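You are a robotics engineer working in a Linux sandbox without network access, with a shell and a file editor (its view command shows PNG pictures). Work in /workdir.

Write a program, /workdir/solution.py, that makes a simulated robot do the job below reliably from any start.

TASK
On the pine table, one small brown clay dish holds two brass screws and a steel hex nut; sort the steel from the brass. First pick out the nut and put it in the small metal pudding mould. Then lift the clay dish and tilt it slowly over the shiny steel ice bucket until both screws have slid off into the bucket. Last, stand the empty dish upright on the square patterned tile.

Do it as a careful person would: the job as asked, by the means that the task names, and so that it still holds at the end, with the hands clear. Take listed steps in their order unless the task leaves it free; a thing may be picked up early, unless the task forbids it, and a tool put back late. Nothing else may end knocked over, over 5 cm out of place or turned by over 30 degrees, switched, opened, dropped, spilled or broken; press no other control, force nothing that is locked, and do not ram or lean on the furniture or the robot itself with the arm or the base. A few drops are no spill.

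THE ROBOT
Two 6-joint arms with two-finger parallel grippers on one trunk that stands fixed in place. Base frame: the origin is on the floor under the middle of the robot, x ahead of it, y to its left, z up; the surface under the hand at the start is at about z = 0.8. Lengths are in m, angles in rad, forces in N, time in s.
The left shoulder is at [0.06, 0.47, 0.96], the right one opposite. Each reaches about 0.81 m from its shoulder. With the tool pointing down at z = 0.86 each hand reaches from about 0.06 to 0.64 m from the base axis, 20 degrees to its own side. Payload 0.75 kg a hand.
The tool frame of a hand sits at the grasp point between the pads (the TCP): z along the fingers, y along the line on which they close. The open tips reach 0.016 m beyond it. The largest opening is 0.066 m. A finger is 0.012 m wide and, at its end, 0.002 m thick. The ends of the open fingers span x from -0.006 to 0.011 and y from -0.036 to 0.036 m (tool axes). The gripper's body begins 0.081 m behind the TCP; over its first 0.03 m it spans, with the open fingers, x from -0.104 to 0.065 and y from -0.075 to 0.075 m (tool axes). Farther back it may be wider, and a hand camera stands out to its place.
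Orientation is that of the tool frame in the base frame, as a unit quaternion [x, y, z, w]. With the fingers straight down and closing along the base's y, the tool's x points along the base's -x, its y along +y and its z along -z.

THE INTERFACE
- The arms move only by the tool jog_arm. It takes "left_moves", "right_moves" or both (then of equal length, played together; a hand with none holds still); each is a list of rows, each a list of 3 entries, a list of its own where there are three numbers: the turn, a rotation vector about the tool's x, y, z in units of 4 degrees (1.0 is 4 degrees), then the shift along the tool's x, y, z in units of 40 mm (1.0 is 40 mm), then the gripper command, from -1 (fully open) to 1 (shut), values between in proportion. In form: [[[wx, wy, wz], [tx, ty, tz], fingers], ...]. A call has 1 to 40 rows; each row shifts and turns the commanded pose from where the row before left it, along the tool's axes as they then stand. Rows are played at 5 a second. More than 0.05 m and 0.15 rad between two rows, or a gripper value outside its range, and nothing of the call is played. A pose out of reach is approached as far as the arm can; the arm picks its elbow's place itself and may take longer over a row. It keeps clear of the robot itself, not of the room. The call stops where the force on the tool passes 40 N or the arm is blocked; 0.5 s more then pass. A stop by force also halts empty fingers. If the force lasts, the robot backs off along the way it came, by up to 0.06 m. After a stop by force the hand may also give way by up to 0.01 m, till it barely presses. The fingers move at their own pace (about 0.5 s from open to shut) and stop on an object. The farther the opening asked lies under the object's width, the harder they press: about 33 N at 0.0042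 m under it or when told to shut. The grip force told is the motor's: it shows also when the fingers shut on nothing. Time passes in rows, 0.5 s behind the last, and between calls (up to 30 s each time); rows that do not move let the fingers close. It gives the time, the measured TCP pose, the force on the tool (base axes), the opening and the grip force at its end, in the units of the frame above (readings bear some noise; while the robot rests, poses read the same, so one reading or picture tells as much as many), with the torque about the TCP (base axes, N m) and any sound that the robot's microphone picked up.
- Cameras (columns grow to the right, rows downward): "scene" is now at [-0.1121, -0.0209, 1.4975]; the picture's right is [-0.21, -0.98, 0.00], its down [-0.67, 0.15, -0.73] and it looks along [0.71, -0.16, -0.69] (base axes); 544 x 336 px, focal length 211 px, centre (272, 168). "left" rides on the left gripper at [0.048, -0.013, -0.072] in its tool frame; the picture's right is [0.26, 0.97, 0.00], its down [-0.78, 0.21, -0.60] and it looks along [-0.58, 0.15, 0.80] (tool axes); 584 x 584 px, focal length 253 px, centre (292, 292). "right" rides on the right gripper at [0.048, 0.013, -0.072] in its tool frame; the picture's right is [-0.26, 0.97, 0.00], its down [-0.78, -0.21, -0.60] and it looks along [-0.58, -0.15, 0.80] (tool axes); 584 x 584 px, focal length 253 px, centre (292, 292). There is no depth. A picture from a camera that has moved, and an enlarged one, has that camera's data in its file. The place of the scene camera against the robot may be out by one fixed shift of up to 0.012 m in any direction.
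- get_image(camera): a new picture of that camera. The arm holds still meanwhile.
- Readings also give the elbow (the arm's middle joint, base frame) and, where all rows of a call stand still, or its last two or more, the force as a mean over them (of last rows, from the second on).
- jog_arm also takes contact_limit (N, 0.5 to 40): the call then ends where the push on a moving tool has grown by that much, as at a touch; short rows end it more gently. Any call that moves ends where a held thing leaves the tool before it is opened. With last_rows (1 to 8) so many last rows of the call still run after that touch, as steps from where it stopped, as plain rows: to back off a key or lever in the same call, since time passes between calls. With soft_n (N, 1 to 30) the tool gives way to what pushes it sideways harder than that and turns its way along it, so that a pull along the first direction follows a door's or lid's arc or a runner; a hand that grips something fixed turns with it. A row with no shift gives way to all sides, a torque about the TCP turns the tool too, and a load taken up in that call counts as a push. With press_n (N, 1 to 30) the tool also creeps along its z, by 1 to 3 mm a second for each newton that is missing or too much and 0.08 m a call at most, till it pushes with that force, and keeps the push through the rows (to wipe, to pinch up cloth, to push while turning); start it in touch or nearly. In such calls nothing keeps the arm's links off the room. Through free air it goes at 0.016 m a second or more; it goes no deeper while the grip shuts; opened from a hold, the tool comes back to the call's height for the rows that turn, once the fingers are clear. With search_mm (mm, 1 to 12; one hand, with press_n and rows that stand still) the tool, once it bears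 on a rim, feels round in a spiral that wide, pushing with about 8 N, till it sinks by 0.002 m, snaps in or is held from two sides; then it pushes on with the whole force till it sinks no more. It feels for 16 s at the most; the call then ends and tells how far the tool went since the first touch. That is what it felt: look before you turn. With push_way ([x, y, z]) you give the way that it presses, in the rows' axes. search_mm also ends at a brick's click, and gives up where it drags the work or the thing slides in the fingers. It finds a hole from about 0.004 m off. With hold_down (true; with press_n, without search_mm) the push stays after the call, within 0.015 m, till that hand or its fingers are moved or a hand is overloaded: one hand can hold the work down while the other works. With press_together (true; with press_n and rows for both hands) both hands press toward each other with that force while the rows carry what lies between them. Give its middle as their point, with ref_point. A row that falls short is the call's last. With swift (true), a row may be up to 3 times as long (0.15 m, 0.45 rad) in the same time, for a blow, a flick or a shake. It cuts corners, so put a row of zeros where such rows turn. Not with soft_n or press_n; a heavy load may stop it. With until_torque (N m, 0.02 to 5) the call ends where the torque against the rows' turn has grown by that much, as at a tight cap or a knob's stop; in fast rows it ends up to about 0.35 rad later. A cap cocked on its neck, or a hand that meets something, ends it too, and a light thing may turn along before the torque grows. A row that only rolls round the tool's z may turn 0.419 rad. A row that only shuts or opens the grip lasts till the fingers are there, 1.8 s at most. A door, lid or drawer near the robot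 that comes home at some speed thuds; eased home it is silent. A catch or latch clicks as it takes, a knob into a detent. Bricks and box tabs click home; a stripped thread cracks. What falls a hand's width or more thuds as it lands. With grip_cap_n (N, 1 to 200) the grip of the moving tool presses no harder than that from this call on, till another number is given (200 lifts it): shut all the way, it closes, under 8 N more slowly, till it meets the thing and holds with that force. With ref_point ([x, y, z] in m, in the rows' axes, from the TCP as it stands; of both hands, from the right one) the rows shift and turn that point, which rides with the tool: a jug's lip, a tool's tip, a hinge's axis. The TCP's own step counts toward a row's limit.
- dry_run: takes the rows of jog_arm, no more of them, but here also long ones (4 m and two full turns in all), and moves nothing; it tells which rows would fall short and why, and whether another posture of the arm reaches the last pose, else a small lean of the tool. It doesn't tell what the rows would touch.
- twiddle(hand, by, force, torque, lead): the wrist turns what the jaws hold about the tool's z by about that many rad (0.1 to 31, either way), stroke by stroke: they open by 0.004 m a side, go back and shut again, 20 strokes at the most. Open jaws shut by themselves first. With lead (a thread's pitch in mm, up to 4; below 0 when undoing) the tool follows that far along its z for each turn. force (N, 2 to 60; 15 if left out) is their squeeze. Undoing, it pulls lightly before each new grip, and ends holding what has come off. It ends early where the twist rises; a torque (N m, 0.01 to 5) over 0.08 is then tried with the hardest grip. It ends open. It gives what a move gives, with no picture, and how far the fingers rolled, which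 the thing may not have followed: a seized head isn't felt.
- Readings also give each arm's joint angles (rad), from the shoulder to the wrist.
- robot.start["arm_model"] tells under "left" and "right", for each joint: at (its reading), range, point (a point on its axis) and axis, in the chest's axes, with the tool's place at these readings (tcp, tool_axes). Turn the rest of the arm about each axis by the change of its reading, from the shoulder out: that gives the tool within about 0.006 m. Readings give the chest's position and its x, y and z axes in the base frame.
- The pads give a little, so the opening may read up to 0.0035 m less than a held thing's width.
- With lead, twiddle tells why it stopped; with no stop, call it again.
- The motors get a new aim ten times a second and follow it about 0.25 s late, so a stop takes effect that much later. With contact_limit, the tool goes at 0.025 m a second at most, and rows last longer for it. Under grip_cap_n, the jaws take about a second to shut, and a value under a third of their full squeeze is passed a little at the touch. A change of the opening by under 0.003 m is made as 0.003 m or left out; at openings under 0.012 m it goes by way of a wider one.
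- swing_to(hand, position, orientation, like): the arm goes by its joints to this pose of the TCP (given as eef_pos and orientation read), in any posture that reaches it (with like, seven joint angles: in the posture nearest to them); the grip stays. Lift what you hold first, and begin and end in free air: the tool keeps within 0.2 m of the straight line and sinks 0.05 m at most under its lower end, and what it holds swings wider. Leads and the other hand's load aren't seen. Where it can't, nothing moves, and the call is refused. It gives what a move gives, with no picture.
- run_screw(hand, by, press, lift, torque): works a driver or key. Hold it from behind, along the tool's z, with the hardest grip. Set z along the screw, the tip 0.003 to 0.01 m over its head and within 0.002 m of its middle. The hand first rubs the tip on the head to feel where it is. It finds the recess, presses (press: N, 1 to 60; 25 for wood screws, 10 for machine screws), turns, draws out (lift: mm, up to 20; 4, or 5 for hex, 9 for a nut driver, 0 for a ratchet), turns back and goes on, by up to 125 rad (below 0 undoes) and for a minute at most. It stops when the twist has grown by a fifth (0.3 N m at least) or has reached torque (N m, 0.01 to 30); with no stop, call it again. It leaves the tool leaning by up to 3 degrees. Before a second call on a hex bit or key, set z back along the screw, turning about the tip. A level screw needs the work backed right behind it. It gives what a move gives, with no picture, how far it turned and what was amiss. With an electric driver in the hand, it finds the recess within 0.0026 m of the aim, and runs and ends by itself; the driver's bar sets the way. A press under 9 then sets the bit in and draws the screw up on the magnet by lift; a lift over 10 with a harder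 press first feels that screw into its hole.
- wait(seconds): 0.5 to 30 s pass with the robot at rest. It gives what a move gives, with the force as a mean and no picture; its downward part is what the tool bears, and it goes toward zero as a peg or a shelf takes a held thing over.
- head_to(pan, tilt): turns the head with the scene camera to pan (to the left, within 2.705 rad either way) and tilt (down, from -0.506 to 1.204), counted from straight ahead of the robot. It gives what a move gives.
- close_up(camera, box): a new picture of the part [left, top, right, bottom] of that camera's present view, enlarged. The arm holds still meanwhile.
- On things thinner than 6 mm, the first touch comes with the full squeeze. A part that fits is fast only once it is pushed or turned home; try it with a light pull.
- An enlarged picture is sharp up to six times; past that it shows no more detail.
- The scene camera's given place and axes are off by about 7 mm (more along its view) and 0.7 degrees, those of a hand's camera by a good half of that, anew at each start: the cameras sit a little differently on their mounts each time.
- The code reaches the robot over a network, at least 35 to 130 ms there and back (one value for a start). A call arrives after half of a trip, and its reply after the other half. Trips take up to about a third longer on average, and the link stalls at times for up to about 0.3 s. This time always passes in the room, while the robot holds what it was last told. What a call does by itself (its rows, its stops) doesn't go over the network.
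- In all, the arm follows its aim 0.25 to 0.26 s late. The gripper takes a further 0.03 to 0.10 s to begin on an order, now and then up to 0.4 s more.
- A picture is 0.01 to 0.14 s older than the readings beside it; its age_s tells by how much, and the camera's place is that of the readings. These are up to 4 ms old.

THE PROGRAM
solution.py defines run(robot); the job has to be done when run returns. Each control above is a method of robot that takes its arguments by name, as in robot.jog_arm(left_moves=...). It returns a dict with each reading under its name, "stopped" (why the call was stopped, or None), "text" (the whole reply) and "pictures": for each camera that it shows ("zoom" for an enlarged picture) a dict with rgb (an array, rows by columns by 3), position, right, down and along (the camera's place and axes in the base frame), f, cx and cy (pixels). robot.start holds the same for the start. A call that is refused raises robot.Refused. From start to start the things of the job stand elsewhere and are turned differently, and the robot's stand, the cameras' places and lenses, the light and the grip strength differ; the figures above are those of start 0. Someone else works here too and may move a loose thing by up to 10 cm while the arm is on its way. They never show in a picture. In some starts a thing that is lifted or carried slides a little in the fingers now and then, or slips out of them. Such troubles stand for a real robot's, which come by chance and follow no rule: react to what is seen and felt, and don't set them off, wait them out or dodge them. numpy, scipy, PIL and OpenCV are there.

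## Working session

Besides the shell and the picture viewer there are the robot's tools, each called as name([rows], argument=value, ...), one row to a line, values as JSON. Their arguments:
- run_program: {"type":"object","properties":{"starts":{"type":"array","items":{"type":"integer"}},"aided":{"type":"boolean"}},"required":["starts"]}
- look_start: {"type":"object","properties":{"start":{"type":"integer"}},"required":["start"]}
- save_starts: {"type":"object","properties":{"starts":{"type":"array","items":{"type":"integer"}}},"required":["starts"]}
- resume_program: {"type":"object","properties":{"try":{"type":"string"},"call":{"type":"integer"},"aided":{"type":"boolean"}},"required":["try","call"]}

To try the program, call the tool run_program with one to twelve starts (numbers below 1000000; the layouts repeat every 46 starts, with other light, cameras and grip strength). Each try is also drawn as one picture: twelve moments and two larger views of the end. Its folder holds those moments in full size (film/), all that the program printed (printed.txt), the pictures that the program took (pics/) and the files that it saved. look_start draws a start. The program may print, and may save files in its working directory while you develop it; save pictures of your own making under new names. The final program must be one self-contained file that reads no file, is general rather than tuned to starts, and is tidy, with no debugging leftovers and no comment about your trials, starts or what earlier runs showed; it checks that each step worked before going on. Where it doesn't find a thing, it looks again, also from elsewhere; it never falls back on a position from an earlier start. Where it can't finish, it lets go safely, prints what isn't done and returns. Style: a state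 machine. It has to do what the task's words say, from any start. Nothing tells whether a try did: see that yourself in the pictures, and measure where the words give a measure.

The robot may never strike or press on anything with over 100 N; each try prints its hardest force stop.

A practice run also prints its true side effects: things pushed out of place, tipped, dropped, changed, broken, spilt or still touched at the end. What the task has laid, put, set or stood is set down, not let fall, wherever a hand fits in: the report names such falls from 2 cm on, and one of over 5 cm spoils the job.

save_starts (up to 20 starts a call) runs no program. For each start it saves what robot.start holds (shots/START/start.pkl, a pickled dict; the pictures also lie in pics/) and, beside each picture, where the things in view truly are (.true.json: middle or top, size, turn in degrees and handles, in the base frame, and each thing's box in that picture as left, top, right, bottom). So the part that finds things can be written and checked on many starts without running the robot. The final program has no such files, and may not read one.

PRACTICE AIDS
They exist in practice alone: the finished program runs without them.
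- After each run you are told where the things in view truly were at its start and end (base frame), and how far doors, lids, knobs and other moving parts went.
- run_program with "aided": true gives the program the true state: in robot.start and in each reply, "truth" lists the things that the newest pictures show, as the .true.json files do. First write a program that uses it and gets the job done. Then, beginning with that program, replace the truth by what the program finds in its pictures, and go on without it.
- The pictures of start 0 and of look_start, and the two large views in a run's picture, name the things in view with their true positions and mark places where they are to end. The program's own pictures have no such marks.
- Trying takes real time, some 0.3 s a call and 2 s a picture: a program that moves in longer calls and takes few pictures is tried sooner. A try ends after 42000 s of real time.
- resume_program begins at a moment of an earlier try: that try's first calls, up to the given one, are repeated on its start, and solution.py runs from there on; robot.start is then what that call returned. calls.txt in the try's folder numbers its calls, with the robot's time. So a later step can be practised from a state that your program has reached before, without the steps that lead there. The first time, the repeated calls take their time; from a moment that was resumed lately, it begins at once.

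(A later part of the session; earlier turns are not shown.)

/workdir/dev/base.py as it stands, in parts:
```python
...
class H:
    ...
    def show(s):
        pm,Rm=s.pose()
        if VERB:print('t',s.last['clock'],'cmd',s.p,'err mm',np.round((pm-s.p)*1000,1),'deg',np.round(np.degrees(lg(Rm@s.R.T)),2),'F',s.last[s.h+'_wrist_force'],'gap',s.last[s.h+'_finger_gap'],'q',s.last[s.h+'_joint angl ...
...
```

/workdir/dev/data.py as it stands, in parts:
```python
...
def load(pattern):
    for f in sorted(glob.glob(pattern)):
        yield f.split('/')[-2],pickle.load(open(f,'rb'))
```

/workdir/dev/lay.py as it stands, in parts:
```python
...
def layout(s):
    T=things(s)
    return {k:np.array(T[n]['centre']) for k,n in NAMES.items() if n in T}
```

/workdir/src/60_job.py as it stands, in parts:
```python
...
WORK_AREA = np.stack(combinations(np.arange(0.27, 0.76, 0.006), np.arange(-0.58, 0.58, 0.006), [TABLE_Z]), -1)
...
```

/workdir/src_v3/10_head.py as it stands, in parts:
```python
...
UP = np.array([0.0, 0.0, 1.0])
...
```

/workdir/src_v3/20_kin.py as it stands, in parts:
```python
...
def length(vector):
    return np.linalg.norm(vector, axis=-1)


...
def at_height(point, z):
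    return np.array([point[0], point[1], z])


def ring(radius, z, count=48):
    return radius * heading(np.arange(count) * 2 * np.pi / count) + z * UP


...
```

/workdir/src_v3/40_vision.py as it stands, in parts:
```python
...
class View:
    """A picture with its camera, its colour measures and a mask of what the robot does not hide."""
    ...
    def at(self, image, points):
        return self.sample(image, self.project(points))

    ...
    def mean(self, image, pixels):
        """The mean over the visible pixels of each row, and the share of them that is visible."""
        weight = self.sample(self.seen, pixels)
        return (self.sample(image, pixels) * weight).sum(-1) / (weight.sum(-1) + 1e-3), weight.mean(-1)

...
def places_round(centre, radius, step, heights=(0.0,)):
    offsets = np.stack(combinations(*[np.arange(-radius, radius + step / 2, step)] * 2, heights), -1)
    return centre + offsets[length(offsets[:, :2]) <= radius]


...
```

View /workdir/v/a.png

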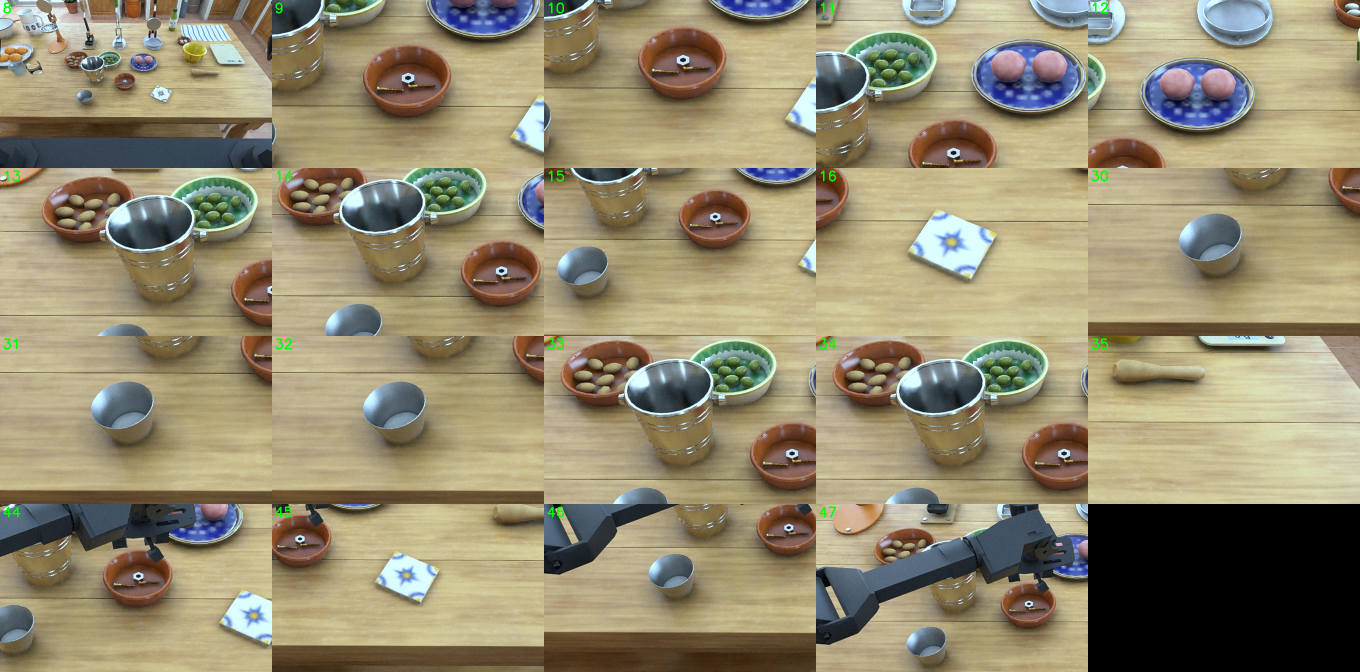

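```bash
cd /workdir && ls shots | wc -l && ls shots | sort -n | tr '\n' ' ' | cut -c1-300; echo; ls shots/0 shots/0/pics; cat dev/data.py; cat dev/lay.py | head -20; df -h . | tail -1; nproc
```

```text
46
0 1 2 3 4 5 6 7 8 9 10 11 12 13 14 15 16 17 18 19 20 21 22 23 24 25 26 27 28 29 30 31 32 33 34 35 36 37 38 39 40 41 42 43 44 45 

shots/0:
pics
start.pkl

shots/0/pics:
000_left.json
000_left.png
000_left.true.json
000_right.json
000_right.png
000_right.true.json
000_scene.json
000_scene.png
000_scene.true.json
import pickle,glob
def load(pattern):
    for f in sorted(glob.glob(pattern)):
        yield f.split('/')[-2],pickle.load(open(f,'rb'))
import json,numpy as np
NAMES={'dish':'small clay dish','mould':'flan mould','bucket':'ice bucket','tile':'tile coaster','nut':'hex nut'}
def things(s):
    T={}
    for c in ['scene','left','right']:
        for t in json.load(open(f'/workdir/shots/{s}/pics/000_{c}.true.json'))['things']: T[t['name']+('' if t['name'] in NAMES.values() else str(t['centre']))]=t
    return T
def layout(s):
    T=things(s)
    return {k:np.array(T[n]['centre']) for k,n in NAMES.items() if n in T}
/dev/vda        252G  4.4G   77G   6% /
2
```

save_starts(starts=[491,1000,1001,1002,1003,1004,1005,1006,1007,1008,1009,1010,1011,1012,1013,1014,1015,1016,1017,1018])

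```text
shots/491: start.pkl, pics/000_scene.true.json, pics/000_right.true.json, pics/000_left.true.json
shots/1000: start.pkl, pics/000_scene.true.json, pics/000_right.true.json, pics/000_left.true.json
shots/1001: start.pkl, pics/000_scene.true.json, pics/000_right.true.json, pics/000_left.true.json
shots/1002: start.pkl, pics/000_scene.true.json, pics/000_right.true.json, pics/000_left.true.json
shots/1003: start.pkl, pics/000_scene.true.json, pics/000_right.true.json, pics/000_left.true.json
shots/1004: start.pkl, pics/000_scene.true.json, pics/000_right.true.json, pics/000_left.true.json
shots/1005: start.pkl, pics/000_scene.true.json, pics/000_right.true.json, pics/000_left.true.json
shots/1006: start.pkl, pics/000_scene.true.json, pics/000_right.true.json, pics/000_left.true.json
shots/1007: start.pkl, pics/000_scene.true.json, pics/000_right.true.json, pics/000_left.true.json
shots/1008: start.pkl, pics/000_scene.true.json, pics/000_right.true.json, pics/000_left.true.json
shots/1009: start.pkl, pics/000_scene.true.json, pics/000_right.true.json, pics/000_left.true.json
shots/1010: start.pkl, pics/000_scene.true.json, pics/000_right.true.json, pics/000_left.true.json
shots/1011: start.pkl, pics/000_scene.true.json, pics/000_right.true.json, pics/000_left.true.json
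shots/1012: start.pkl, pics/000_scene.true.json, pics/000_right.true.json, pics/000_left.true.json
shots/1013: start.pkl, pics/000_scene.true.json, pics/000_right.true.json, pics/000_left.true.json
shots/1014: start.pkl, pics/000_scene.true.json, pics/000_right.true.json, pics/000_left.true.json
shots/1015: start.pkl, pics/000_scene.true.json, pics/000_right.true.json, pics/000_left.true.json
shots/1016: start.pkl, pics/000_scene.true.json, pics/000_right.true.json, pics/000_left.true.json
shots/1017: start.pkl, pics/000_scene.true.json, pics/000_right.true.json, pics/000_left.true.json
shots/1018: start.pkl, pics/000_scene.true.json, pics/000_right.true.json, pics/000_left.true.json
```

```bash
cd /workdir && cat > dev/rp.py <<'EOF'
exec(open('/workdir/dev/ld.py').read());exec(open('/workdir/src/60_job.py').read())
import json,glob
def PIC(f):
    c=json.load(open(f[:f.rindex('.')]+'.json'));return dict(c,rgb=cv2.imread(f[:f.rindex('.')]+'.png')[...,::-1])
def chroma(rgb):
    r,g,b=np.moveaxis(np.log(cv2.GaussianBlur(rgb.astype(np.float32),(0,0),0.7)+6),-1,0);return r-g,g-b,g
RUNS=sorted(sum([glob.glob(f'/workdir/runs/{a}_*') for a in ('039','041','042','043','044')],[]))
EOF
cat > t52.py <<'EOF'
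exec(open('dev/rp.py').read())
rows=[]
for d in RUNS:
    s=int(d.split('start')[1]);L={k:at_height(p,0.8) for k,p in layout(s%46).items()}
    p=PIC(sorted(glob.glob(d+'/pics/*_zoom.png'))[0]);v=View(p);C=chroma(p['rgb'])
    med=lambda pts:[float(np.median(v.at(c,pts))) for c in C]
    pts=WORK_AREA[(WORK_AREA[:,0]>L['mould'][0])&(WORK_AREA[:,0]<L['bucket'][0])]
    w=med(pts);m=med(places_round(L['mould']+0.049*UP,0.02,0.002));t=med(L['tile']+np.vstack([ring(r,0.008) for r in (0.028,0.034)]))
    p0=PIC(sorted(glob.glob(d+'/pics/*_scene.png'))[1]);b=[float(np.median(c[280:330,230:310])) for c in chroma(p0['rgb'])]
    rows.append([s,*w,*m,*t,*b])
R=np.array(rows);np.save('cast.npy',R)
o=np.argsort(R[:,4])
print('start wood(r,y,l) mould tile base')
for r in R[np.r_[o[:6],o[-6:]]]: print(int(r[0]),r[1:].round(2))
print('mean',R[:,1:].mean(0).round(3));print('sd  ',R[:,1:].std(0).round(3))
for nm,i in (('wood',1),('base',10)):
    for k in (0,1):
        for tg,j in (('mould',4),('tile',7)):
            A=np.c_[R[:,i:i+2],np.ones(len(R))];c=np.linalg.lstsq(A,R[:,j+k],rcond=None)[0];print(nm,tg,k,c.round(2),'res',(A@c-R[:,j+k]).std().round(3),'diff',(R[:,j+k]-R[:,i+k]).mean().round(3),(R[:,j+k]-R[:,i+k]).std().round(3))
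EOF
python t52.py
```

```text
start wood(r,y,l) mould tile base
491 [ 0.07  0.25  5.16 -0.17 -0.1   4.53 -0.15 -0.01  5.54 -0.21 -0.19  4.32]
379 [ 0.18  0.35  5.17 -0.06 -0.02  4.59 -0.05 -0.02  5.18 -0.09 -0.1   4.26]
462 [ 0.18  0.31  5.24 -0.05 -0.05  4.69 -0.05 -0.01  5.51 -0.08 -0.11  4.39]
481 [ 0.21  0.34  5.11 -0.05 -0.04  4.55  0.02  0.04  5.23 -0.07 -0.11  4.23]
497 [ 0.2   0.33  5.08 -0.04 -0.06  4.7  -0.03 -0.02  5.44 -0.06 -0.11  4.02]
492 [ 0.2   0.36  5.06 -0.04 -0.01  4.45 -0.04 -0.01  5.19 -0.08 -0.09  4.18]
476 [ 0.27  0.43  5.01  0.06  0.08  4.31  0.09  0.16  5.1  -0.01 -0.03  4.14]
482 [ 0.29  0.4   5.15  0.07  0.04  4.71  0.02  0.02  5.38  0.02 -0.04  4.3 ]
468 [ 0.28  0.41  5.18  0.07  0.05  4.71  0.04  0.04  5.51  0.02 -0.03  4.34]
498 [ 0.28  0.38  5.12  0.07  0.04  4.44  0.03  0.02  5.48  0.01 -0.06  4.26]
501 [ 0.32  0.41  4.99  0.1   0.05  4.64  0.08  0.06  5.4   0.06 -0.03  4.09]
503 [ 0.29  0.43  5.18  0.11  0.11  4.94  0.06  0.07  5.26  0.03 -0.02  4.32]
mean [ 0.247  0.373  5.114  0.013  0.002  4.573  0.013  0.024  5.414 -0.023 -0.071  4.249]
sd   [0.038 0.031 0.072 0.045 0.038 0.135 0.04  0.034 0.132 0.041 0.029 0.086]
wood mould 0 [ 0.97  0.2  -0.3 ] res 0.014 diff -0.233 0.015
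wood tile 0 [ 0.77  0.17 -0.24] res 0.021 diff -0.234 0.021
wood mould 1 [-0.02  1.1  -0.4 ] res 0.017 diff -0.371 0.017
wood tile 1 [-0.09  0.78 -0.24] res 0.026 diff -0.349 0.028
base mould 0 [0.86 0.32 0.06] res 0.012 diff 0.036 0.013
base tile 0 [0.71 0.17 0.04] res 0.022 diff 0.036 0.023
base mould 1 [-0.17  1.38  0.1 ] res 0.014 diff 0.074 0.015
base tile 1 [-0.11  0.8   0.08] res 0.027 diff 0.096 0.029
```

```bash
cd /workdir && cat > t53.py <<'EOF'
exec(open('dev/rp.py').read())
def wood(p):
    v=View(p);C=chroma(p['rgb']);pts=WORK_AREA[WORK_AREA[:,0]>0.36][::7]
    S=np.array([v.at(c,pts) for c in C]);ok=(v.at(v.seen,pts)>0.99)&(S[2]>4.5)&((pts-v.eye)@v.axes[2]>0.01)
    return np.r_[np.median(S[:,ok],1),ok.sum()] if ok.sum() else np.full(4,np.nan)
R=[]
for d in RUNS:
    s=int(d.split('start')[1])
    R.append([s,*wood(PIC(sorted(glob.glob(d+'/pics/*_scene.png'))[1])),*wood(PIC(sorted(glob.glob(d+'/pics/*_left.png'))[1])),*wood(PIC(sorted(glob.glob(d+'/pics/*_right.png'))[1])),
      *wood(PIC(d+'/pics/000_scene.png')),*wood(PIC(d+'/pics/000_left.png')),*wood(PIC(d+'/pics/000_right.png'))])
R=np.array(R)
for i,n in enumerate(['scene','left','right','scene0','left0','right0']):
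    X=R[:,1+4*i:5+4*i];print(n,'mean',np.nanmean(X,0),'sd',np.nanstd(X,0),'min',np.nanmin(X,0),'max',np.nanmax(X,0),'491',X[R[:,0]==491][0])
print(np.corrcoef(R[:,[1,5,9,2,6,10]].T).round(2))
for i in range(3): print('start vs parked',np.nanmean(R[:,13+4*i:15+4*i]-R[:,1+4*i:3+4*i],0),np.nanstd(R[:,13+4*i:15+4*i]-R[:,1+4*i:3+4*i],0),np.nanmax(abs(R[:,13+4*i:15+4*i]-R[:,1+4*i:3+4*i]),0))
for d in RUNS[2:5]:
    for cam in ('left','right'):
        W=np.array([wood(PIC(f)) for f in sorted(glob.glob(d+f'/pics/*_{cam}.png'))]);print(d[-3:],cam,'r',W[:,0].round(2),'\n    y',W[:,1].round(2))
for s in range(1000,1019): print(s,*[wood(PIC(f'shots/{s}/pics/000_{c}.png'))[:2].round(2) for c in ('scene','left','right')],end=' | ')
EOF
python t53.py
```

```text
scene mean [   0.245    0.37     5.116 1712.938] sd [ 0.037  0.031  0.071 56.533] min [   0.072    0.254    4.994 1514.   ] max [   0.322    0.434    5.286 1833.   ] 491 [   0.072    0.254    5.158 1766.   ]
left mean [  0.264   0.385   5.099 564.75 ] sd [ 0.028  0.026  0.078 38.661] min [  0.19    0.327   4.907 459.   ] max [  0.314   0.426   5.242 632.   ] 491 [  0.282   0.394   5.097 525.   ]
right mean [  0.237   0.383   5.172 593.833] sd [ 0.031  0.034  0.086 27.591] min [  0.173   0.297   4.996 521.   ] max [  0.315   0.444   5.335 676.   ] 491 [  0.206   0.359   5.253 648.   ]
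scene0 mean [   0.244    0.37     5.12  1692.188] sd [ 0.037  0.031  0.071 64.085] min [   0.072    0.254    5.    1489.   ] max [   0.323    0.434    5.291 1830.   ] 491 [   0.072    0.254    5.163 1755.   ]
left0 mean [  0.254   0.382   5.103 768.188] sd [  0.03    0.027   0.105 115.397] min [  0.171   0.313   4.908 510.   ] max [  0.306   0.43    5.343 938.   ] 491 [  0.268   0.379   5.209 814.   ]
right0 mean [  0.237   0.383   5.145 711.312] sd [  0.031   0.035   0.099 146.944] min [  0.173   0.297   4.897 487.   ] max [  0.315   0.453   5.338 939.   ] 491 [  0.206   0.356   5.254 626.   ]
[[ 1.   -0.07  0.2   0.76 -0.1   0.18]
 [-0.07  1.    0.31  0.02  0.72  0.22]
 [ 0.2   0.31  1.    0.23  0.34  0.69]
 [ 0.76  0.02  0.23  1.    0.22  0.46]
 [-0.1   0.72  0.34  0.22  1.    0.54]
 [ 0.18  0.22  0.69  0.46  0.54  1.  ]]
start vs parked [-0. -0.] [0.002 0.004] [0.007 0.01 ]
start vs parked [-0.01  -0.003] [0.013 0.01 ] [0.079 0.033]
start vs parked [0.001 0.001] [0.008 0.004] [0.03  0.011]
460 left r [0.26 0.26 0.27] 
    y [0.37 0.37 0.41]
460 right r [0.24 0.24 0.25 0.23 0.25 0.22 0.23 0.27 0.27 0.27 0.28 0.25 0.25 0.25] 
    y [0.36 0.36 0.34 0.29 0.35 0.27 0.29 0.39 0.36 0.35 0.37 0.32 0.31 0.32]
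461 left r [0.23 0.23 0.22 0.19 0.23 0.07 0.21 0.2  0.12 0.07 0.17 0.22 0.22 0.22 0.24] 
    y [0.38 0.38 0.36 0.23 0.38 0.08 0.35 0.3  0.13 0.07 0.22 0.37 0.37 0.37 0.42]
461 right r [0.24 0.23 0.26 0.26 0.26 0.26] 
    y [0.4  0.4  0.41 0.44 0.42 0.4 ]
462 left r [0.25 0.25 0.15 0.04 0.01 0.02 0.21 0.22 0.22 0.25] 
    y [0.38 0.38 0.23 0.06 0.02 0.02 0.31 0.29 0.29 0.41]
462 right r [0.2  0.2  0.23 0.18 0.23 0.22 0.24 0.24 0.24 0.24 0.24 0.21 0.19 0.18 0.2 ] 
    y [0.36 0.36 0.37 0.27 0.36 0.35 0.39 0.42 0.41 0.4  0.39 0.34 0.3  0.28 0.28]
1000 [0.25 0.35] [0.2  0.31] [0.21 0.35] | 1001 [0.32 0.44] [0.26 0.39] [0.23 0.41] | 1002 [0.25 0.36] [0.24 0.36] [0.2  0.37] | 1003 [0.25 0.38] [0.24 0.38] [0.17 0.33] | 1004 [0.25 0.42] [0.28 0.43] [0.25 0.42] | 1005 [0.32 0.42] [0.29 0.42] [0.24 0.4 ] | 1006 [0.25 0.4 ] [0.29 0.4 ] [0.27 0.41] | 1007 [0.26 0.41] [0.27 0.38] [0.26 0.42] | 1008 [0.24 0.36] [0.25 0.35] [0.2  0.35] | 1009 [0.24 0.34] [0.27 0.35] [0.23 0.39] | 1010 [0.23 0.38] [0.27 0.4 ] [0.18 0.39] | 1011 [0.24 0.35] [0.23 0.37] [0.2  0.35] | 1012 [0.26 0.38] [0.3  0.43] [0.23 0.39] | 1013 [0.26 0.4 ] [0.27 0.4 ] [0.24 0.39] | 1014 [0.25 0.39] [0.25 0.4 ] [0.23 0.4 ] | 1015 [0.27 0.38] [0.28 0.39] [0.28 0.41] | 1016 [0.25 0.41] [0.3  0.43] [0.28 0.43] | 1017 [0.26 0.41] [0.33 0.46] [0.25 0.41] | 1018 [0.24 0.37] [0.26 0.39] [0.22 0.36] | 
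```

save_starts(starts=[1020,1021,1022,1023,1024,1025,1026,1027,1028,1029,1030,1031,1032,1033,1034,1035,1036,1037,1038,1039])

```text
shots/1020: start.pkl, pics/000_scene.true.json, pics/000_right.true.json, pics/000_left.true.json
shots/1021: start.pkl, pics/000_scene.true.json, pics/000_right.true.json, pics/000_left.true.json
shots/1022: start.pkl, pics/000_scene.true.json, pics/000_right.true.json, pics/000_left.true.json
shots/1023: start.pkl, pics/000_scene.true.json, pics/000_right.true.json, pics/000_left.true.json
shots/1024: start.pkl, pics/000_scene.true.json, pics/000_right.true.json, pics/000_left.true.json
shots/1025: start.pkl, pics/000_scene.true.json, pics/000_right.true.json, pics/000_left.true.json
shots/1026: start.pkl, pics/000_scene.true.json, pics/000_right.true.json, pics/000_left.true.json
shots/1027: start.pkl, pics/000_scene.true.json, pics/000_right.true.json, pics/000_left.true.json
shots/1028: start.pkl, pics/000_scene.true.json, pics/000_right.true.json, pics/000_left.true.json
shots/1029: start.pkl, pics/000_scene.true.json, pics/000_right.true.json, pics/000_left.true.json
shots/1030: start.pkl, pics/000_scene.true.json, pics/000_right.true.json, pics/000_left.true.json
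shots/1031: start.pkl, pics/000_scene.true.json, pics/000_right.true.json, pics/000_left.true.json
shots/1032: start.pkl, pics/000_scene.true.json, pics/000_right.true.json, pics/000_left.true.json
shots/1033: start.pkl, pics/000_scene.true.json, pics/000_right.true.json, pics/000_left.true.json
shots/1034: start.pkl, pics/000_scene.true.json, pics/000_right.true.json, pics/000_left.true.json
shots/1035: start.pkl, pics/000_scene.true.json, pics/000_right.true.json, pics/000_left.true.json
shots/1036: start.pkl, pics/000_scene.true.json, pics/000_right.true.json, pics/000_left.true.json
shots/1037: start.pkl, pics/000_scene.true.json, pics/000_right.true.json, pics/000_left.true.json
shots/1038: start.pkl, pics/000_scene.true.json, pics/000_right.true.json, pics/000_left.true.json
shots/1039: start.pkl, pics/000_scene.true.json, pics/000_right.true.json, pics/000_left.true.json
```

save_starts(starts=[1040,1041,1042,1043,1044,1045,1046,1047,1048,1049,1050,1051,1052,1053,1054,1055,1056,1057,1058,1059])

```text
shots/1040: start.pkl, pics/000_scene.true.json, pics/000_right.true.json, pics/000_left.true.json
shots/1041: start.pkl, pics/000_scene.true.json, pics/000_right.true.json, pics/000_left.true.json
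shots/1042: start.pkl, pics/000_scene.true.json, pics/000_right.true.json, pics/000_left.true.json
shots/1043: start.pkl, pics/000_scene.true.json, pics/000_right.true.json, pics/000_left.true.json
shots/1044: start.pkl, pics/000_scene.true.json, pics/000_right.true.json, pics/000_left.true.json
shots/1045: start.pkl, pics/000_scene.true.json, pics/000_right.true.json, pics/000_left.true.json
shots/1046: start.pkl, pics/000_scene.true.json, pics/000_right.true.json, pics/000_left.true.json
shots/1047: start.pkl, pics/000_scene.true.json, pics/000_right.true.json, pics/000_left.true.json
shots/1048: start.pkl, pics/000_scene.true.json, pics/000_right.true.json, pics/000_left.true.json
shots/1049: start.pkl, pics/000_scene.true.json, pics/000_right.true.json, pics/000_left.true.json
shots/1050: start.pkl, pics/000_scene.true.json, pics/000_right.true.json, pics/000_left.true.json
shots/1051: start.pkl, pics/000_scene.true.json, pics/000_right.true.json, pics/000_left.true.json
shots/1052: start.pkl, pics/000_scene.true.json, pics/000_right.true.json, pics/000_left.true.json
shots/1053: start.pkl, pics/000_scene.true.json, pics/000_right.true.json, pics/000_left.true.json
shots/1054: start.pkl, pics/000_scene.true.json, pics/000_right.true.json, pics/000_left.true.json
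shots/1055: start.pkl, pics/000_scene.true.json, pics/000_right.true.json, pics/000_left.true.json
shots/1056: start.pkl, pics/000_scene.true.json, pics/000_right.true.json, pics/000_left.true.json
shots/1057: start.pkl, pics/000_scene.true.json, pics/000_right.true.json, pics/000_left.true.json
shots/1058: start.pkl, pics/000_scene.true.json, pics/000_right.true.json, pics/000_left.true.json
shots/1059: start.pkl, pics/000_scene.true.json, pics/000_right.true.json, pics/000_left.true.json
```

save_starts(starts=[1060,1061,1062,1063,1064,1065,1066,1067,1068,1069,1070,1071,1072,1073,1074,1075,1076,1077,1078,1079])

```text
shots/1060: start.pkl, pics/000_scene.true.json, pics/000_right.true.json, pics/000_left.true.json
shots/1061: start.pkl, pics/000_scene.true.json, pics/000_right.true.json, pics/000_left.true.json
shots/1062: start.pkl, pics/000_scene.true.json, pics/000_right.true.json, pics/000_left.true.json
shots/1063: start.pkl, pics/000_scene.true.json, pics/000_right.true.json, pics/000_left.true.json
shots/1064: start.pkl, pics/000_scene.true.json, pics/000_right.true.json, pics/000_left.true.json
shots/1065: start.pkl, pics/000_scene.true.json, pics/000_right.true.json, pics/000_left.true.json
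shots/1066: start.pkl, pics/000_scene.true.json, pics/000_right.true.json, pics/000_left.true.json
shots/1067: start.pkl, pics/000_scene.true.json, pics/000_right.true.json, pics/000_left.true.json
shots/1068: start.pkl, pics/000_scene.true.json, pics/000_right.true.json, pics/000_left.true.json
shots/1069: start.pkl, pics/000_scene.true.json, pics/000_right.true.json, pics/000_left.true.json
shots/1070: start.pkl, pics/000_scene.true.json, pics/000_right.true.json, pics/000_left.true.json
shots/1071: start.pkl, pics/000_scene.true.json, pics/000_right.true.json, pics/000_left.true.json
shots/1072: start.pkl, pics/000_scene.true.json, pics/000_right.true.json, pics/000_left.true.json
shots/1073: start.pkl, pics/000_scene.true.json, pics/000_right.true.json, pics/000_left.true.json
shots/1074: start.pkl, pics/000_scene.true.json, pics/000_right.true.json, pics/000_left.true.json
shots/1075: start.pkl, pics/000_scene.true.json, pics/000_right.true.json, pics/000_left.true.json
shots/1076: start.pkl, pics/000_scene.true.json, pics/000_right.true.json, pics/000_left.true.json
shots/1077: start.pkl, pics/000_scene.true.json, pics/000_right.true.json, pics/000_left.true.json
shots/1078: start.pkl, pics/000_scene.true.json, pics/000_right.true.json, pics/000_left.true.json
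shots/1079: start.pkl, pics/000_scene.true.json, pics/000_right.true.json, pics/000_left.true.json
```

save_starts(starts=[1080,1081,1082,1083,1084,1085,1086,1087,1088,1089,1090,1091,1092,1093,1094,1095,1096,1097,1098,1099])

```text
shots/1080: start.pkl, pics/000_scene.true.json, pics/000_right.true.json, pics/000_left.true.json
shots/1081: start.pkl, pics/000_scene.true.json, pics/000_right.true.json, pics/000_left.true.json
shots/1082: start.pkl, pics/000_scene.true.json, pics/000_right.true.json, pics/000_left.true.json
shots/1083: start.pkl, pics/000_scene.true.json, pics/000_right.true.json, pics/000_left.true.json
shots/1084: start.pkl, pics/000_scene.true.json, pics/000_right.true.json, pics/000_left.true.json
shots/1085: start.pkl, pics/000_scene.true.json, pics/000_right.true.json, pics/000_left.true.json
shots/1086: start.pkl, pics/000_scene.true.json, pics/000_right.true.json, pics/000_left.true.json
shots/1087: start.pkl, pics/000_scene.true.json, pics/000_right.true.json, pics/000_left.true.json
shots/1088: start.pkl, pics/000_scene.true.json, pics/000_right.true.json, pics/000_left.true.json
shots/1089: start.pkl, pics/000_scene.true.json, pics/000_right.true.json, pics/000_left.true.json
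shots/1090: start.pkl, pics/000_scene.true.json, pics/000_right.true.json, pics/000_left.true.json
shots/1091: start.pkl, pics/000_scene.true.json, pics/000_right.true.json, pics/000_left.true.json
shots/1092: start.pkl, pics/000_scene.true.json, pics/000_right.true.json, pics/000_left.true.json
shots/1093: start.pkl, pics/000_scene.true.json, pics/000_right.true.json, pics/000_left.true.json
shots/1094: start.pkl, pics/000_scene.true.json, pics/000_right.true.json, pics/000_left.true.json
shots/1095: start.pkl, pics/000_scene.true.json, pics/000_right.true.json, pics/000_left.true.json
shots/1096: start.pkl, pics/000_scene.true.json, pics/000_right.true.json, pics/000_left.true.json
shots/1097: start.pkl, pics/000_scene.true.json, pics/000_right.true.json, pics/000_left.true.json
shots/1098: start.pkl, pics/000_scene.true.json, pics/000_right.true.json, pics/000_left.true.json
shots/1099: start.pkl, pics/000_scene.true.json, pics/000_right.true.json, pics/000_left.true.json
```

save_starts(starts=[1100,1101,1102,1103,1104,1105,1106,1107,1108,1109,1110,1111,1112,1113,1114,1115,1116,1117,1118,1119])

```text
shots/1100: start.pkl, pics/000_scene.true.json, pics/000_right.true.json, pics/000_left.true.json
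shots/1101: start.pkl, pics/000_scene.true.json, pics/000_right.true.json, pics/000_left.true.json
shots/1102: start.pkl, pics/000_scene.true.json, pics/000_right.true.json, pics/000_left.true.json
shots/1103: start.pkl, pics/000_scene.true.json, pics/000_right.true.json, pics/000_left.true.json
shots/1104: start.pkl, pics/000_scene.true.json, pics/000_right.true.json, pics/000_left.true.json
shots/1105: start.pkl, pics/000_scene.true.json, pics/000_right.true.json, pics/000_left.true.json
shots/1106: start.pkl, pics/000_scene.true.json, pics/000_right.true.json, pics/000_left.true.json
shots/1107: start.pkl, pics/000_scene.true.json, pics/000_right.true.json, pics/000_left.true.json
shots/1108: start.pkl, pics/000_scene.true.json, pics/000_right.true.json, pics/000_left.true.json
shots/1109: start.pkl, pics/000_scene.true.json, pics/000_right.true.json, pics/000_left.true.json
shots/1110: start.pkl, pics/000_scene.true.json, pics/000_right.true.json, pics/000_left.true.json
shots/1111: start.pkl, pics/000_scene.true.json, pics/000_right.true.json, pics/000_left.true.json
shots/1112: start.pkl, pics/000_scene.true.json, pics/000_right.true.json, pics/000_left.true.json
shots/1113: start.pkl, pics/000_scene.true.json, pics/000_right.true.json, pics/000_left.true.json
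shots/1114: start.pkl, pics/000_scene.true.json, pics/000_right.true.json, pics/000_left.true.json
shots/1115: start.pkl, pics/000_scene.true.json, pics/000_right.true.json, pics/000_left.true.json
shots/1116: start.pkl, pics/000_scene.true.json, pics/000_right.true.json, pics/000_left.true.json
shots/1117: start.pkl, pics/000_scene.true.json, pics/000_right.true.json, pics/000_left.true.json
shots/1118: start.pkl, pics/000_scene.true.json, pics/000_right.true.json, pics/000_left.true.json
shots/1119: start.pkl, pics/000_scene.true.json, pics/000_right.true.json, pics/000_left.true.json
```

save_starts(starts=[1120,1121,1122,1123,1124,1125,1126,1127,1128,1129,1130,1131,1132,1133,1134,1135,1136,1137,1138,1139])

```text
shots/1120: start.pkl, pics/000_scene.true.json, pics/000_right.true.json, pics/000_left.true.json
shots/1121: start.pkl, pics/000_scene.true.json, pics/000_right.true.json, pics/000_left.true.json
shots/1122: start.pkl, pics/000_scene.true.json, pics/000_right.true.json, pics/000_left.true.json
shots/1123: start.pkl, pics/000_scene.true.json, pics/000_right.true.json, pics/000_left.true.json
shots/1124: start.pkl, pics/000_scene.true.json, pics/000_right.true.json, pics/000_left.true.json
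shots/1125: start.pkl, pics/000_scene.true.json, pics/000_right.true.json, pics/000_left.true.json
shots/1126: start.pkl, pics/000_scene.true.json, pics/000_right.true.json, pics/000_left.true.json
shots/1127: start.pkl, pics/000_scene.true.json, pics/000_right.true.json, pics/000_left.true.json
shots/1128: start.pkl, pics/000_scene.true.json, pics/000_right.true.json, pics/000_left.true.json
shots/1129: start.pkl, pics/000_scene.true.json, pics/000_right.true.json, pics/000_left.true.json
shots/1130: start.pkl, pics/000_scene.true.json, pics/000_right.true.json, pics/000_left.true.json
shots/1131: start.pkl, pics/000_scene.true.json, pics/000_right.true.json, pics/000_left.true.json
shots/1132: start.pkl, pics/000_scene.true.json, pics/000_right.true.json, pics/000_left.true.json
shots/1133: start.pkl, pics/000_scene.true.json, pics/000_right.true.json, pics/000_left.true.json
shots/1134: start.pkl, pics/000_scene.true.json, pics/000_right.true.json, pics/000_left.true.json
shots/1135: start.pkl, pics/000_scene.true.json, pics/000_right.true.json, pics/000_left.true.json
shots/1136: start.pkl, pics/000_scene.true.json, pics/000_right.true.json, pics/000_left.true.json
shots/1137: start.pkl, pics/000_scene.true.json, pics/000_right.true.json, pics/000_left.true.json
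shots/1138: start.pkl, pics/000_scene.true.json, pics/000_right.true.json, pics/000_left.true.json
shots/1139: start.pkl, pics/000_scene.true.json, pics/000_right.true.json, pics/000_left.true.json
```

save_starts(starts=[1140,1141,1142,1143,1144,1145,1146,1147,1148,1149,1150,1151,1152,1153,1154,1155,1156,1157,1158,1159])

```text
shots/1140: start.pkl, pics/000_scene.true.json, pics/000_right.true.json, pics/000_left.true.json
shots/1141: start.pkl, pics/000_scene.true.json, pics/000_right.true.json, pics/000_left.true.json
shots/1142: start.pkl, pics/000_scene.true.json, pics/000_right.true.json, pics/000_left.true.json
shots/1143: start.pkl, pics/000_scene.true.json, pics/000_right.true.json, pics/000_left.true.json
shots/1144: start.pkl, pics/000_scene.true.json, pics/000_right.true.json, pics/000_left.true.json
shots/1145: start.pkl, pics/000_scene.true.json, pics/000_right.true.json, pics/000_left.true.json
shots/1146: start.pkl, pics/000_scene.true.json, pics/000_right.true.json, pics/000_left.true.json
shots/1147: start.pkl, pics/000_scene.true.json, pics/000_right.true.json, pics/000_left.true.json
shots/1148: start.pkl, pics/000_scene.true.json, pics/000_right.true.json, pics/000_left.true.json
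shots/1149: start.pkl, pics/000_scene.true.json, pics/000_right.true.json, pics/000_left.true.json
shots/1150: start.pkl, pics/000_scene.true.json, pics/000_right.true.json, pics/000_left.true.json
shots/1151: start.pkl, pics/000_scene.true.json, pics/000_right.true.json, pics/000_left.true.json
shots/1152: start.pkl, pics/000_scene.true.json, pics/000_right.true.json, pics/000_left.true.json
shots/1153: start.pkl, pics/000_scene.true.json, pics/000_right.true.json, pics/000_left.true.json
shots/1154: start.pkl, pics/000_scene.true.json, pics/000_right.true.json, pics/000_left.true.json
shots/1155: start.pkl, pics/000_scene.true.json, pics/000_right.true.json, pics/000_left.true.json
shots/1156: start.pkl, pics/000_scene.true.json, pics/000_right.true.json, pics/000_left.true.json
shots/1157: start.pkl, pics/000_scene.true.json, pics/000_right.true.json, pics/000_left.true.json
shots/1158: start.pkl, pics/000_scene.true.json, pics/000_right.true.json, pics/000_left.true.json
shots/1159: start.pkl, pics/000_scene.true.json, pics/000_right.true.json, pics/000_left.true.json
```

save_starts(starts=[1160,1161,1162,1163,1164,1165,1166,1167,1168,1169,1170,1171,1172,1173,1174,1175,1176,1177,1178,1179])

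```text
shots/1160: start.pkl, pics/000_scene.true.json, pics/000_right.true.json, pics/000_left.true.json
shots/1161: start.pkl, pics/000_scene.true.json, pics/000_right.true.json, pics/000_left.true.json
shots/1162: start.pkl, pics/000_scene.true.json, pics/000_right.true.json, pics/000_left.true.json
shots/1163: start.pkl, pics/000_scene.true.json, pics/000_right.true.json, pics/000_left.true.json
shots/1164: start.pkl, pics/000_scene.true.json, pics/000_right.true.json, pics/000_left.true.json
shots/1165: start.pkl, pics/000_scene.true.json, pics/000_right.true.json, pics/000_left.true.json
shots/1166: start.pkl, pics/000_scene.true.json, pics/000_right.true.json, pics/000_left.true.json
shots/1167: start.pkl, pics/000_scene.true.json, pics/000_right.true.json, pics/000_left.true.json
shots/1168: start.pkl, pics/000_scene.true.json, pics/000_right.true.json, pics/000_left.true.json
shots/1169: start.pkl, pics/000_scene.true.json, pics/000_right.true.json, pics/000_left.true.json
shots/1170: start.pkl, pics/000_scene.true.json, pics/000_right.true.json, pics/000_left.true.json
shots/1171: start.pkl, pics/000_scene.true.json, pics/000_right.true.json, pics/000_left.true.json
shots/1172: start.pkl, pics/000_scene.true.json, pics/000_right.true.json, pics/000_left.true.json
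shots/1173: start.pkl, pics/000_scene.true.json, pics/000_right.true.json, pics/000_left.true.json
shots/1174: start.pkl, pics/000_scene.true.json, pics/000_right.true.json, pics/000_left.true.json
shots/1175: start.pkl, pics/000_scene.true.json, pics/000_right.true.json, pics/000_left.true.json
shots/1176: start.pkl, pics/000_scene.true.json, pics/000_right.true.json, pics/000_left.true.json
shots/1177: start.pkl, pics/000_scene.true.json, pics/000_right.true.json, pics/000_left.true.json
shots/1178: start.pkl, pics/000_scene.true.json, pics/000_right.true.json, pics/000_left.true.json
shots/1179: start.pkl, pics/000_scene.true.json, pics/000_right.true.json, pics/000_left.true.json
```

```bash
cd /workdir && cat > t54.py <<'EOF'
exec(open('dev/rp.py').read())
def stats(p):
    v=View(p);C=chroma(p['rgb']);pts=WORK_AREA[WORK_AREA[:,0]>0.36][::7]
    S=np.array([v.at(c,pts) for c in C]);ok=(v.at(v.seen,pts)>0.99)&(S[2]>4.3)&((pts-v.eye)@v.axes[2]>0.01)&(S[1]>0.12)
    g=p['rgb'][...,1].astype(np.float32);d=p['rgb'][...,0].astype(np.float32)-g
    noise=np.abs(d-cv2.GaussianBlur(d,(0,0),1.5));noise=noise[noise<np.percentile(noise,80)].mean()
    e=lambda s:np.percentile(np.hypot(*np.gradient(cv2.GaussianBlur(g,(0,0),s))),99.5)
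    return [*np.median(S[:,ok],1),noise,e(0.5)/e(2.5),np.percentile(g,2),(p['rgb'][...,0]>250).mean(),p['f']]
R=[];N=[]
for d in sorted(glob.glob('shots/*'))+RUNS:
    s=int(d.split('start')[-1].split('/')[-1])
    for c in ('scene','left','right'):
        if f'{s}{c[0]}' not in N: R.append(stats(PIC(d+f'/pics/000_{c}.png')));N.append(f'{s}{c[0]}')
R=np.array(R);N=np.array(N)
for cam in ('s','lr'):
    m=np.array([n[-1] in cam for n in N]);print(cam,m.sum())
    for i,n in enumerate('red yellow light noise sharp black clip f'.split()):
        x=R[m,i];o=np.argsort(x);print('  %-6s %.3f+-%.3f'%(n,x.mean(),x.std()),' '.join('%s:%.2f'%(N[m][j],x[j]) for j in o[:3]),'...',' '.join('%s:%.2f'%(N[m][j],x[j]) for j in o[-3:]))
EOF
python t54.py
```

```text
s 273
  red    0.253+-0.031 491s:0.08 1070s:0.12 1103s:0.18 ... 1179s:0.32 501s:0.33 1005s:0.33
  yellow 0.382+-0.032 491s:0.26 1103s:0.30 1109s:0.30 ... 1166s:0.45 15s:0.46 1110s:0.46
  light  5.120+-0.084 1145s:4.93 4s:4.94 1127s:4.96 ... 36s:5.35 23s:5.37 1070s:5.43
  noise  0.786+-0.193 1159s:0.47 1128s:0.48 12s:0.49 ... 1080s:1.23 1138s:1.25 23s:1.58
  sharp  3.520+-0.373 1029s:2.88 473s:2.89 1152s:2.89 ... 1016s:4.28 1072s:4.32 1022s:4.35
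  black  26.729+-5.147 1074s:14.00 1175s:15.00 1021s:15.00 ... 1114s:41.00 1080s:42.00 1151s:42.00
  clip   0.040+-0.058 25s:0.00 1109s:0.00 491s:0.00 ... 36s:0.28 22s:0.30 23s:0.40
  f      236.373+-22.747 1120s:200.60 1055s:200.80 1140s:201.00 ... 1106s:278.50 26s:278.80 1138s:279.00
lr 546
  red    0.249+-0.034 1151r:0.10 1071r:0.13 36r:0.14 ... 1066l:0.34 1091l:0.35 1074r:0.35
  yellow 0.386+-0.031 1031l:0.30 1073r:0.30 495r:0.30 ... 45l:0.46 1017l:0.47 1074r:0.49
  light  5.129+-0.114 1135r:4.55 1109l:4.78 1177l:4.84 ... 36r:5.42 1071r:5.43 1151r:5.46
  noise  0.656+-0.169 1135r:0.40 1084r:0.41 1034l:0.41 ... 1086r:1.11 1083l:1.11 1050l:1.16
  sharp  2.874+-0.420 1083r:2.04 1113r:2.07 1154r:2.07 ... 1100l:3.87 1108l:3.94 18l:4.04
  black  22.947+-4.214 1135r:7.00 1109l:13.00 1084r:13.00 ... 464l:35.00 13r:36.00 1071r:37.00
  clip   0.048+-0.070 505r:0.00 503l:0.00 1034l:0.00 ... 464l:0.31 1026l:0.34 467l:0.36
  f      252.900+-0.000 0l:252.90 0r:252.90 1l:252.90 ... 504r:252.90 505l:252.90 505r:252.90
```

```bash
cd /workdir && cat > t55.py <<'EOF'
exec(open('dev/rp.py').read())
ims=[]
for n in '1070scene 23scene 1110scene 1145scene 1151right 1071right 1135right 1074right'.split():
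    s=n.rstrip('scenright');p=PIC(f'shots/{s}/pics/000_{n[len(s):]}.png');im=p['rgb'][...,::-1].copy();im=cv2.resize(im,(330,330*im.shape[0]//im.shape[1]),interpolation=cv2.INTER_AREA)
    v=View(p);pts=WORK_AREA[WORK_AREA[:,0]>0.36][::7];S=np.array([v.at(c,pts) for c in chroma(p['rgb'])]);red=v.at(p['rgb'][...,0].astype(np.float32),pts)
    ok=(v.at(v.seen,pts)>0.99)&(S[1]>0.12)
    print(n,'max',p['rgb'].reshape(-1,3).max(0),' '.join('%d:(%.2f %.2f n%d)'%(a,*np.median(S[:2,m],1),m.sum()) for a in range(95,255,20) for m in [ok&(red>=a)&(red<=a+20)] if m.sum()>30))
    cv2.putText(im,n,(5,20),0,0.6,(0,255,0),2);ims.append(im)
cv2.imwrite('v/a.png',np.vstack([np.hstack(ims[:4]),np.hstack(ims[4:])]))
EOF
python t55.py
```

```text
1070scene max [255 255 255] 155:(0.43 0.43 n57) 175:(0.35 0.42 n65) 195:(0.32 0.45 n95) 215:(0.30 0.43 n94) 235:(0.10 0.41 n1265)
23scene max [255 255 255] 135:(0.36 0.47 n34) 155:(0.32 0.32 n69) 175:(0.30 0.37 n85) 195:(0.29 0.41 n110) 215:(0.26 0.39 n84) 235:(0.15 0.38 n1175)
1110scene max [255 255 254] 95:(0.32 0.48 n113) 115:(0.31 0.48 n142) 135:(0.29 0.49 n142) 155:(0.27 0.46 n249) 175:(0.26 0.45 n564) 195:(0.25 0.46 n350)
1145scene max [255 248 249] 95:(0.33 0.40 n129) 115:(0.30 0.39 n112) 135:(0.28 0.39 n132) 155:(0.27 0.37 n367) 175:(0.26 0.37 n623) 195:(0.23 0.35 n98)
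1151right max [255 255 255] 235:(0.09 0.32 n486)
1071right max [255 255 255] 135:(0.40 0.40 n36) 155:(0.39 0.46 n57) 175:(0.29 0.43 n39) 215:(0.25 0.41 n43) 235:(0.10 0.36 n746)
1135right max [140 134 134] 95:(0.26 0.40 n205) 115:(0.24 0.40 n275)
1074right max [255 252 242] 115:(0.63 0.53 n38) 135:(0.39 0.48 n39) 155:(0.36 0.46 n46) 175:(0.37 0.49 n90) 195:(0.37 0.50 n254) 215:(0.35 0.48 n379) 235:(0.32 0.47 n72)
```

View /workdir/v/a.png

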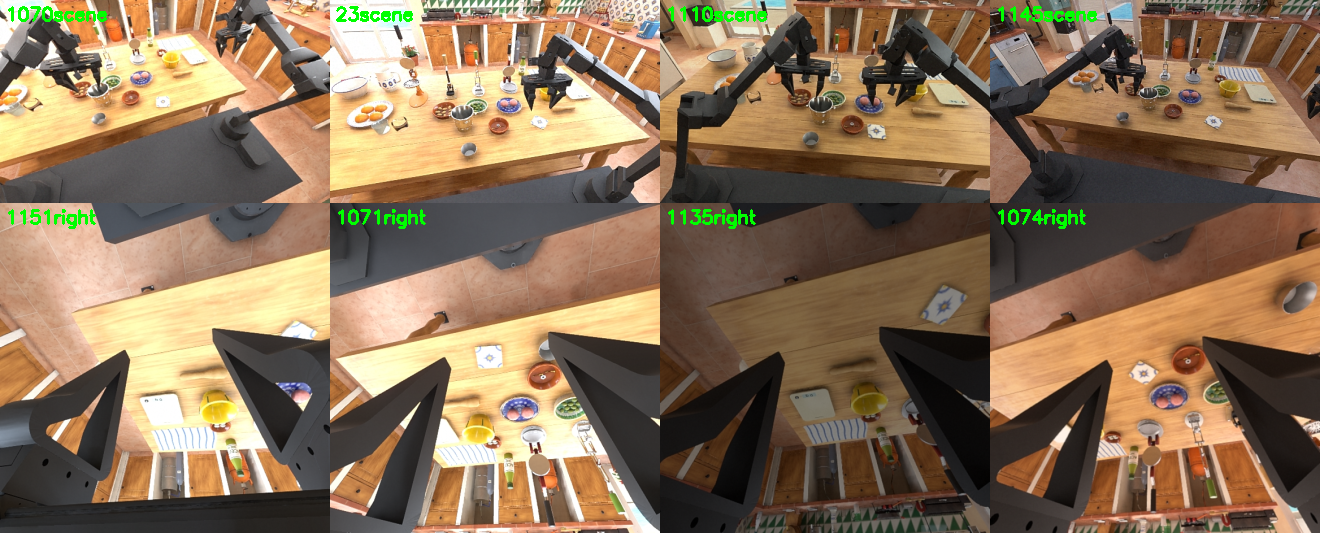

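```bash
cd /workdir && cat > t56.py <<'EOF'
exec(open('dev/rp.py').read())
def wood(p):
    v=View(p);pts=WORK_AREA[WORK_AREA[:,0]>0.36][::7]
    S=np.array([v.at(p['rgb'][...,k].astype(np.float32),pts) for k in range(3)]);ok=(v.at(v.seen,pts)>0.99)&(S[1]>65)&(S[1]>1.13*S[2])
    return np.median(S[:,ok],1)
def body(p):
    low=p['rgb'][-len(p['rgb'])//5:].reshape(-1,3).astype(float)
    return np.median(low[low.sum(1)<=np.median(low.sum(1))],0),low[low.sum(1)<=np.percentile(low.sum(1),40)].mean(0)
ch=lambda c:np.c_[np.log(c[:,0]/c[:,1]),np.log(c[:,1]/c[:,2]),np.log(c[:,1])]
for cam in ('scene','left','right'):
    P=[PIC(sorted(glob.glob(d+f'/pics/*_{cam}.png'))[1]) for d in RUNS]
    W=np.array([wood(p) for p in P]);B=np.array([body(p) for p in P]);Q=np.log([np.percentile(p['rgb'][...,1],75) for p in P]);ok=W[:,0]<240
    print(cam,'wood',np.median(W,0),'sd',ch(W[ok]).std(0),'p75',np.exp(Q.mean()),(Q-ch(W)[:,2]).std())
    for k in (0,1): D=ch(W[ok])-ch(B[ok,k]);print('   body',k,B[:,k].mean(0),'diff',D.mean(0),'sd',D.std(0),'max',abs(D-D.mean(0)).max(0))
show([cv2.resize(PIC(sorted(glob.glob(d+f'/pics/*_{cam}.png'))[1])['rgb'][...,::-1],(150,150)) for cam in ('scene','left','right') for d in RUNS[::7]],7)
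EOF
python t56.py
```

```text
scene wood [204.298 158.056 106.366] sd [0.039 0.033 0.072] p75 164.60922953450827 0.03186834807003092
   body 0 [48.292 48.208 50.938] diff [0.257 0.444 1.21 ] sd [0.014 0.015 0.089] max [0.038 0.043 0.49 ]
   body 1 [42.918 42.794 45.131] diff [0.255 0.442 1.329] sd [0.013 0.013 0.089] max [0.054 0.033 0.484]
left wood [211.17  159.807 106.772] sd [0.03  0.03  0.081] p75 164.4045655074418 0.03148175350710828
   body 0 [60.25  57.562 53.146] diff [0.234 0.336 1.025] sd [0.042 0.055 0.181] max [0.163 0.199 0.68 ]
   body 1 [58.053 52.364 48.716] diff [0.175 0.343 1.121] sd [0.046 0.042 0.184] max [0.148 0.115 0.637]
right wood [216.189 170.582 113.581] sd [0.033 0.035 0.078] p75 159.7436975221385 0.05053041579624425
   body 0 [61.083 57.146 50.896] diff [0.185 0.289 1.099] sd [0.025 0.059 0.158] max [0.068 0.272 0.782]
   body 1 [56.53  50.196 46.247] diff [0.135 0.32  1.23 ] sd [0.029 0.028 0.162] max [0.118 0.1   0.75 ]
```

View /workdir/v/a.png

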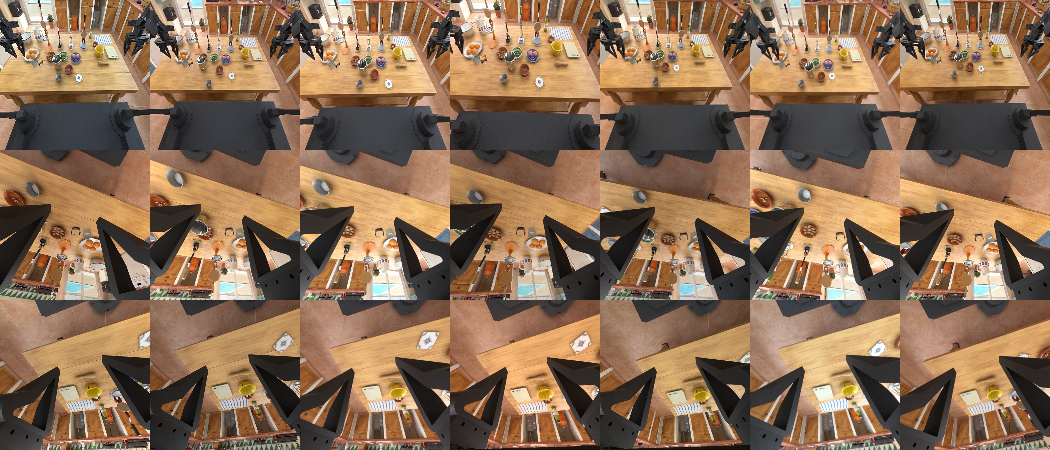

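```bash
cd /workdir && cat > t57.py <<'EOF'
exec(open('t56.py').read().split("for cam in ('scene'")[0])
def body(p,q,mode):
    c=cv2.blur(p['rgb'].astype(np.float32),(5,5))[::3,::3].reshape(-1,3)+1
    b=c.max(1);dark=c[(b<=np.percentile(b,q))]
    t=dark/dark[:,1:2];m=np.median(t,0)
    if mode:
        for _ in range(2): m=np.median(t[length(t-m)<0.08],0)
    return m
for cam in ('scene','left','right'):
    P=[PIC(sorted(glob.glob(d+f'/pics/*_{cam}.png'))[1]) for d in RUNS]
    W=np.array([wood(p) for p in P]);ok=W[:,0]<240
    for q in (15,25):
      for mode in (0,1):
        B=np.array([body(p,q,mode) for p in P]);D=(ch(W[ok])-ch(B[ok]))[:,:2];print(cam,q,mode,np.median(B,0),'diff',D.mean(0),'sd',D.std(0),'max',abs(D-D.mean(0)).max(0))
EOF
python t57.py
```

```text
scene 15 0 [1.003 1.    1.048] diff [0.259 0.438] sd [0.01  0.013] max [0.028 0.028]
scene 15 1 [0.996 1.    1.059] diff [0.269 0.45 ] sd [0.01  0.012] max [0.034 0.026]
scene 25 0 [0.993 1.    1.064] diff [0.271 0.454] sd [0.008 0.011] max [0.025 0.026]
scene 25 1 [0.989 1.    1.069] diff [0.275 0.459] sd [0.009 0.011] max [0.028 0.025]
left 15 0 [1.097 1.    0.974] diff [0.176 0.378] sd [0.022 0.021] max [0.057 0.059]
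left 15 1 [1.066 1.    0.999] diff [0.199 0.395] sd [0.039 0.035] max [0.105 0.089]
left 25 0 [1.079 1.    0.986] diff [0.2   0.398] sd [0.018 0.019] max [0.048 0.044]
left 25 1 [1.047 1.    1.007] diff [0.231 0.421] sd [0.022 0.02 ] max [0.053 0.044]
right 15 0 [1.111 1.    0.944] diff [0.149 0.351] sd [0.017 0.017] max [0.046 0.036]
right 15 1 [1.105 1.    0.948] diff [0.154 0.357] sd [0.018 0.017] max [0.049 0.039]
right 25 0 [1.092 1.    0.964] diff [0.167 0.37 ] sd [0.015 0.016] max [0.04  0.036]
right 25 1 [1.093 1.    0.967] diff [0.168 0.372] sd [0.018 0.018] max [0.044 0.041]
```

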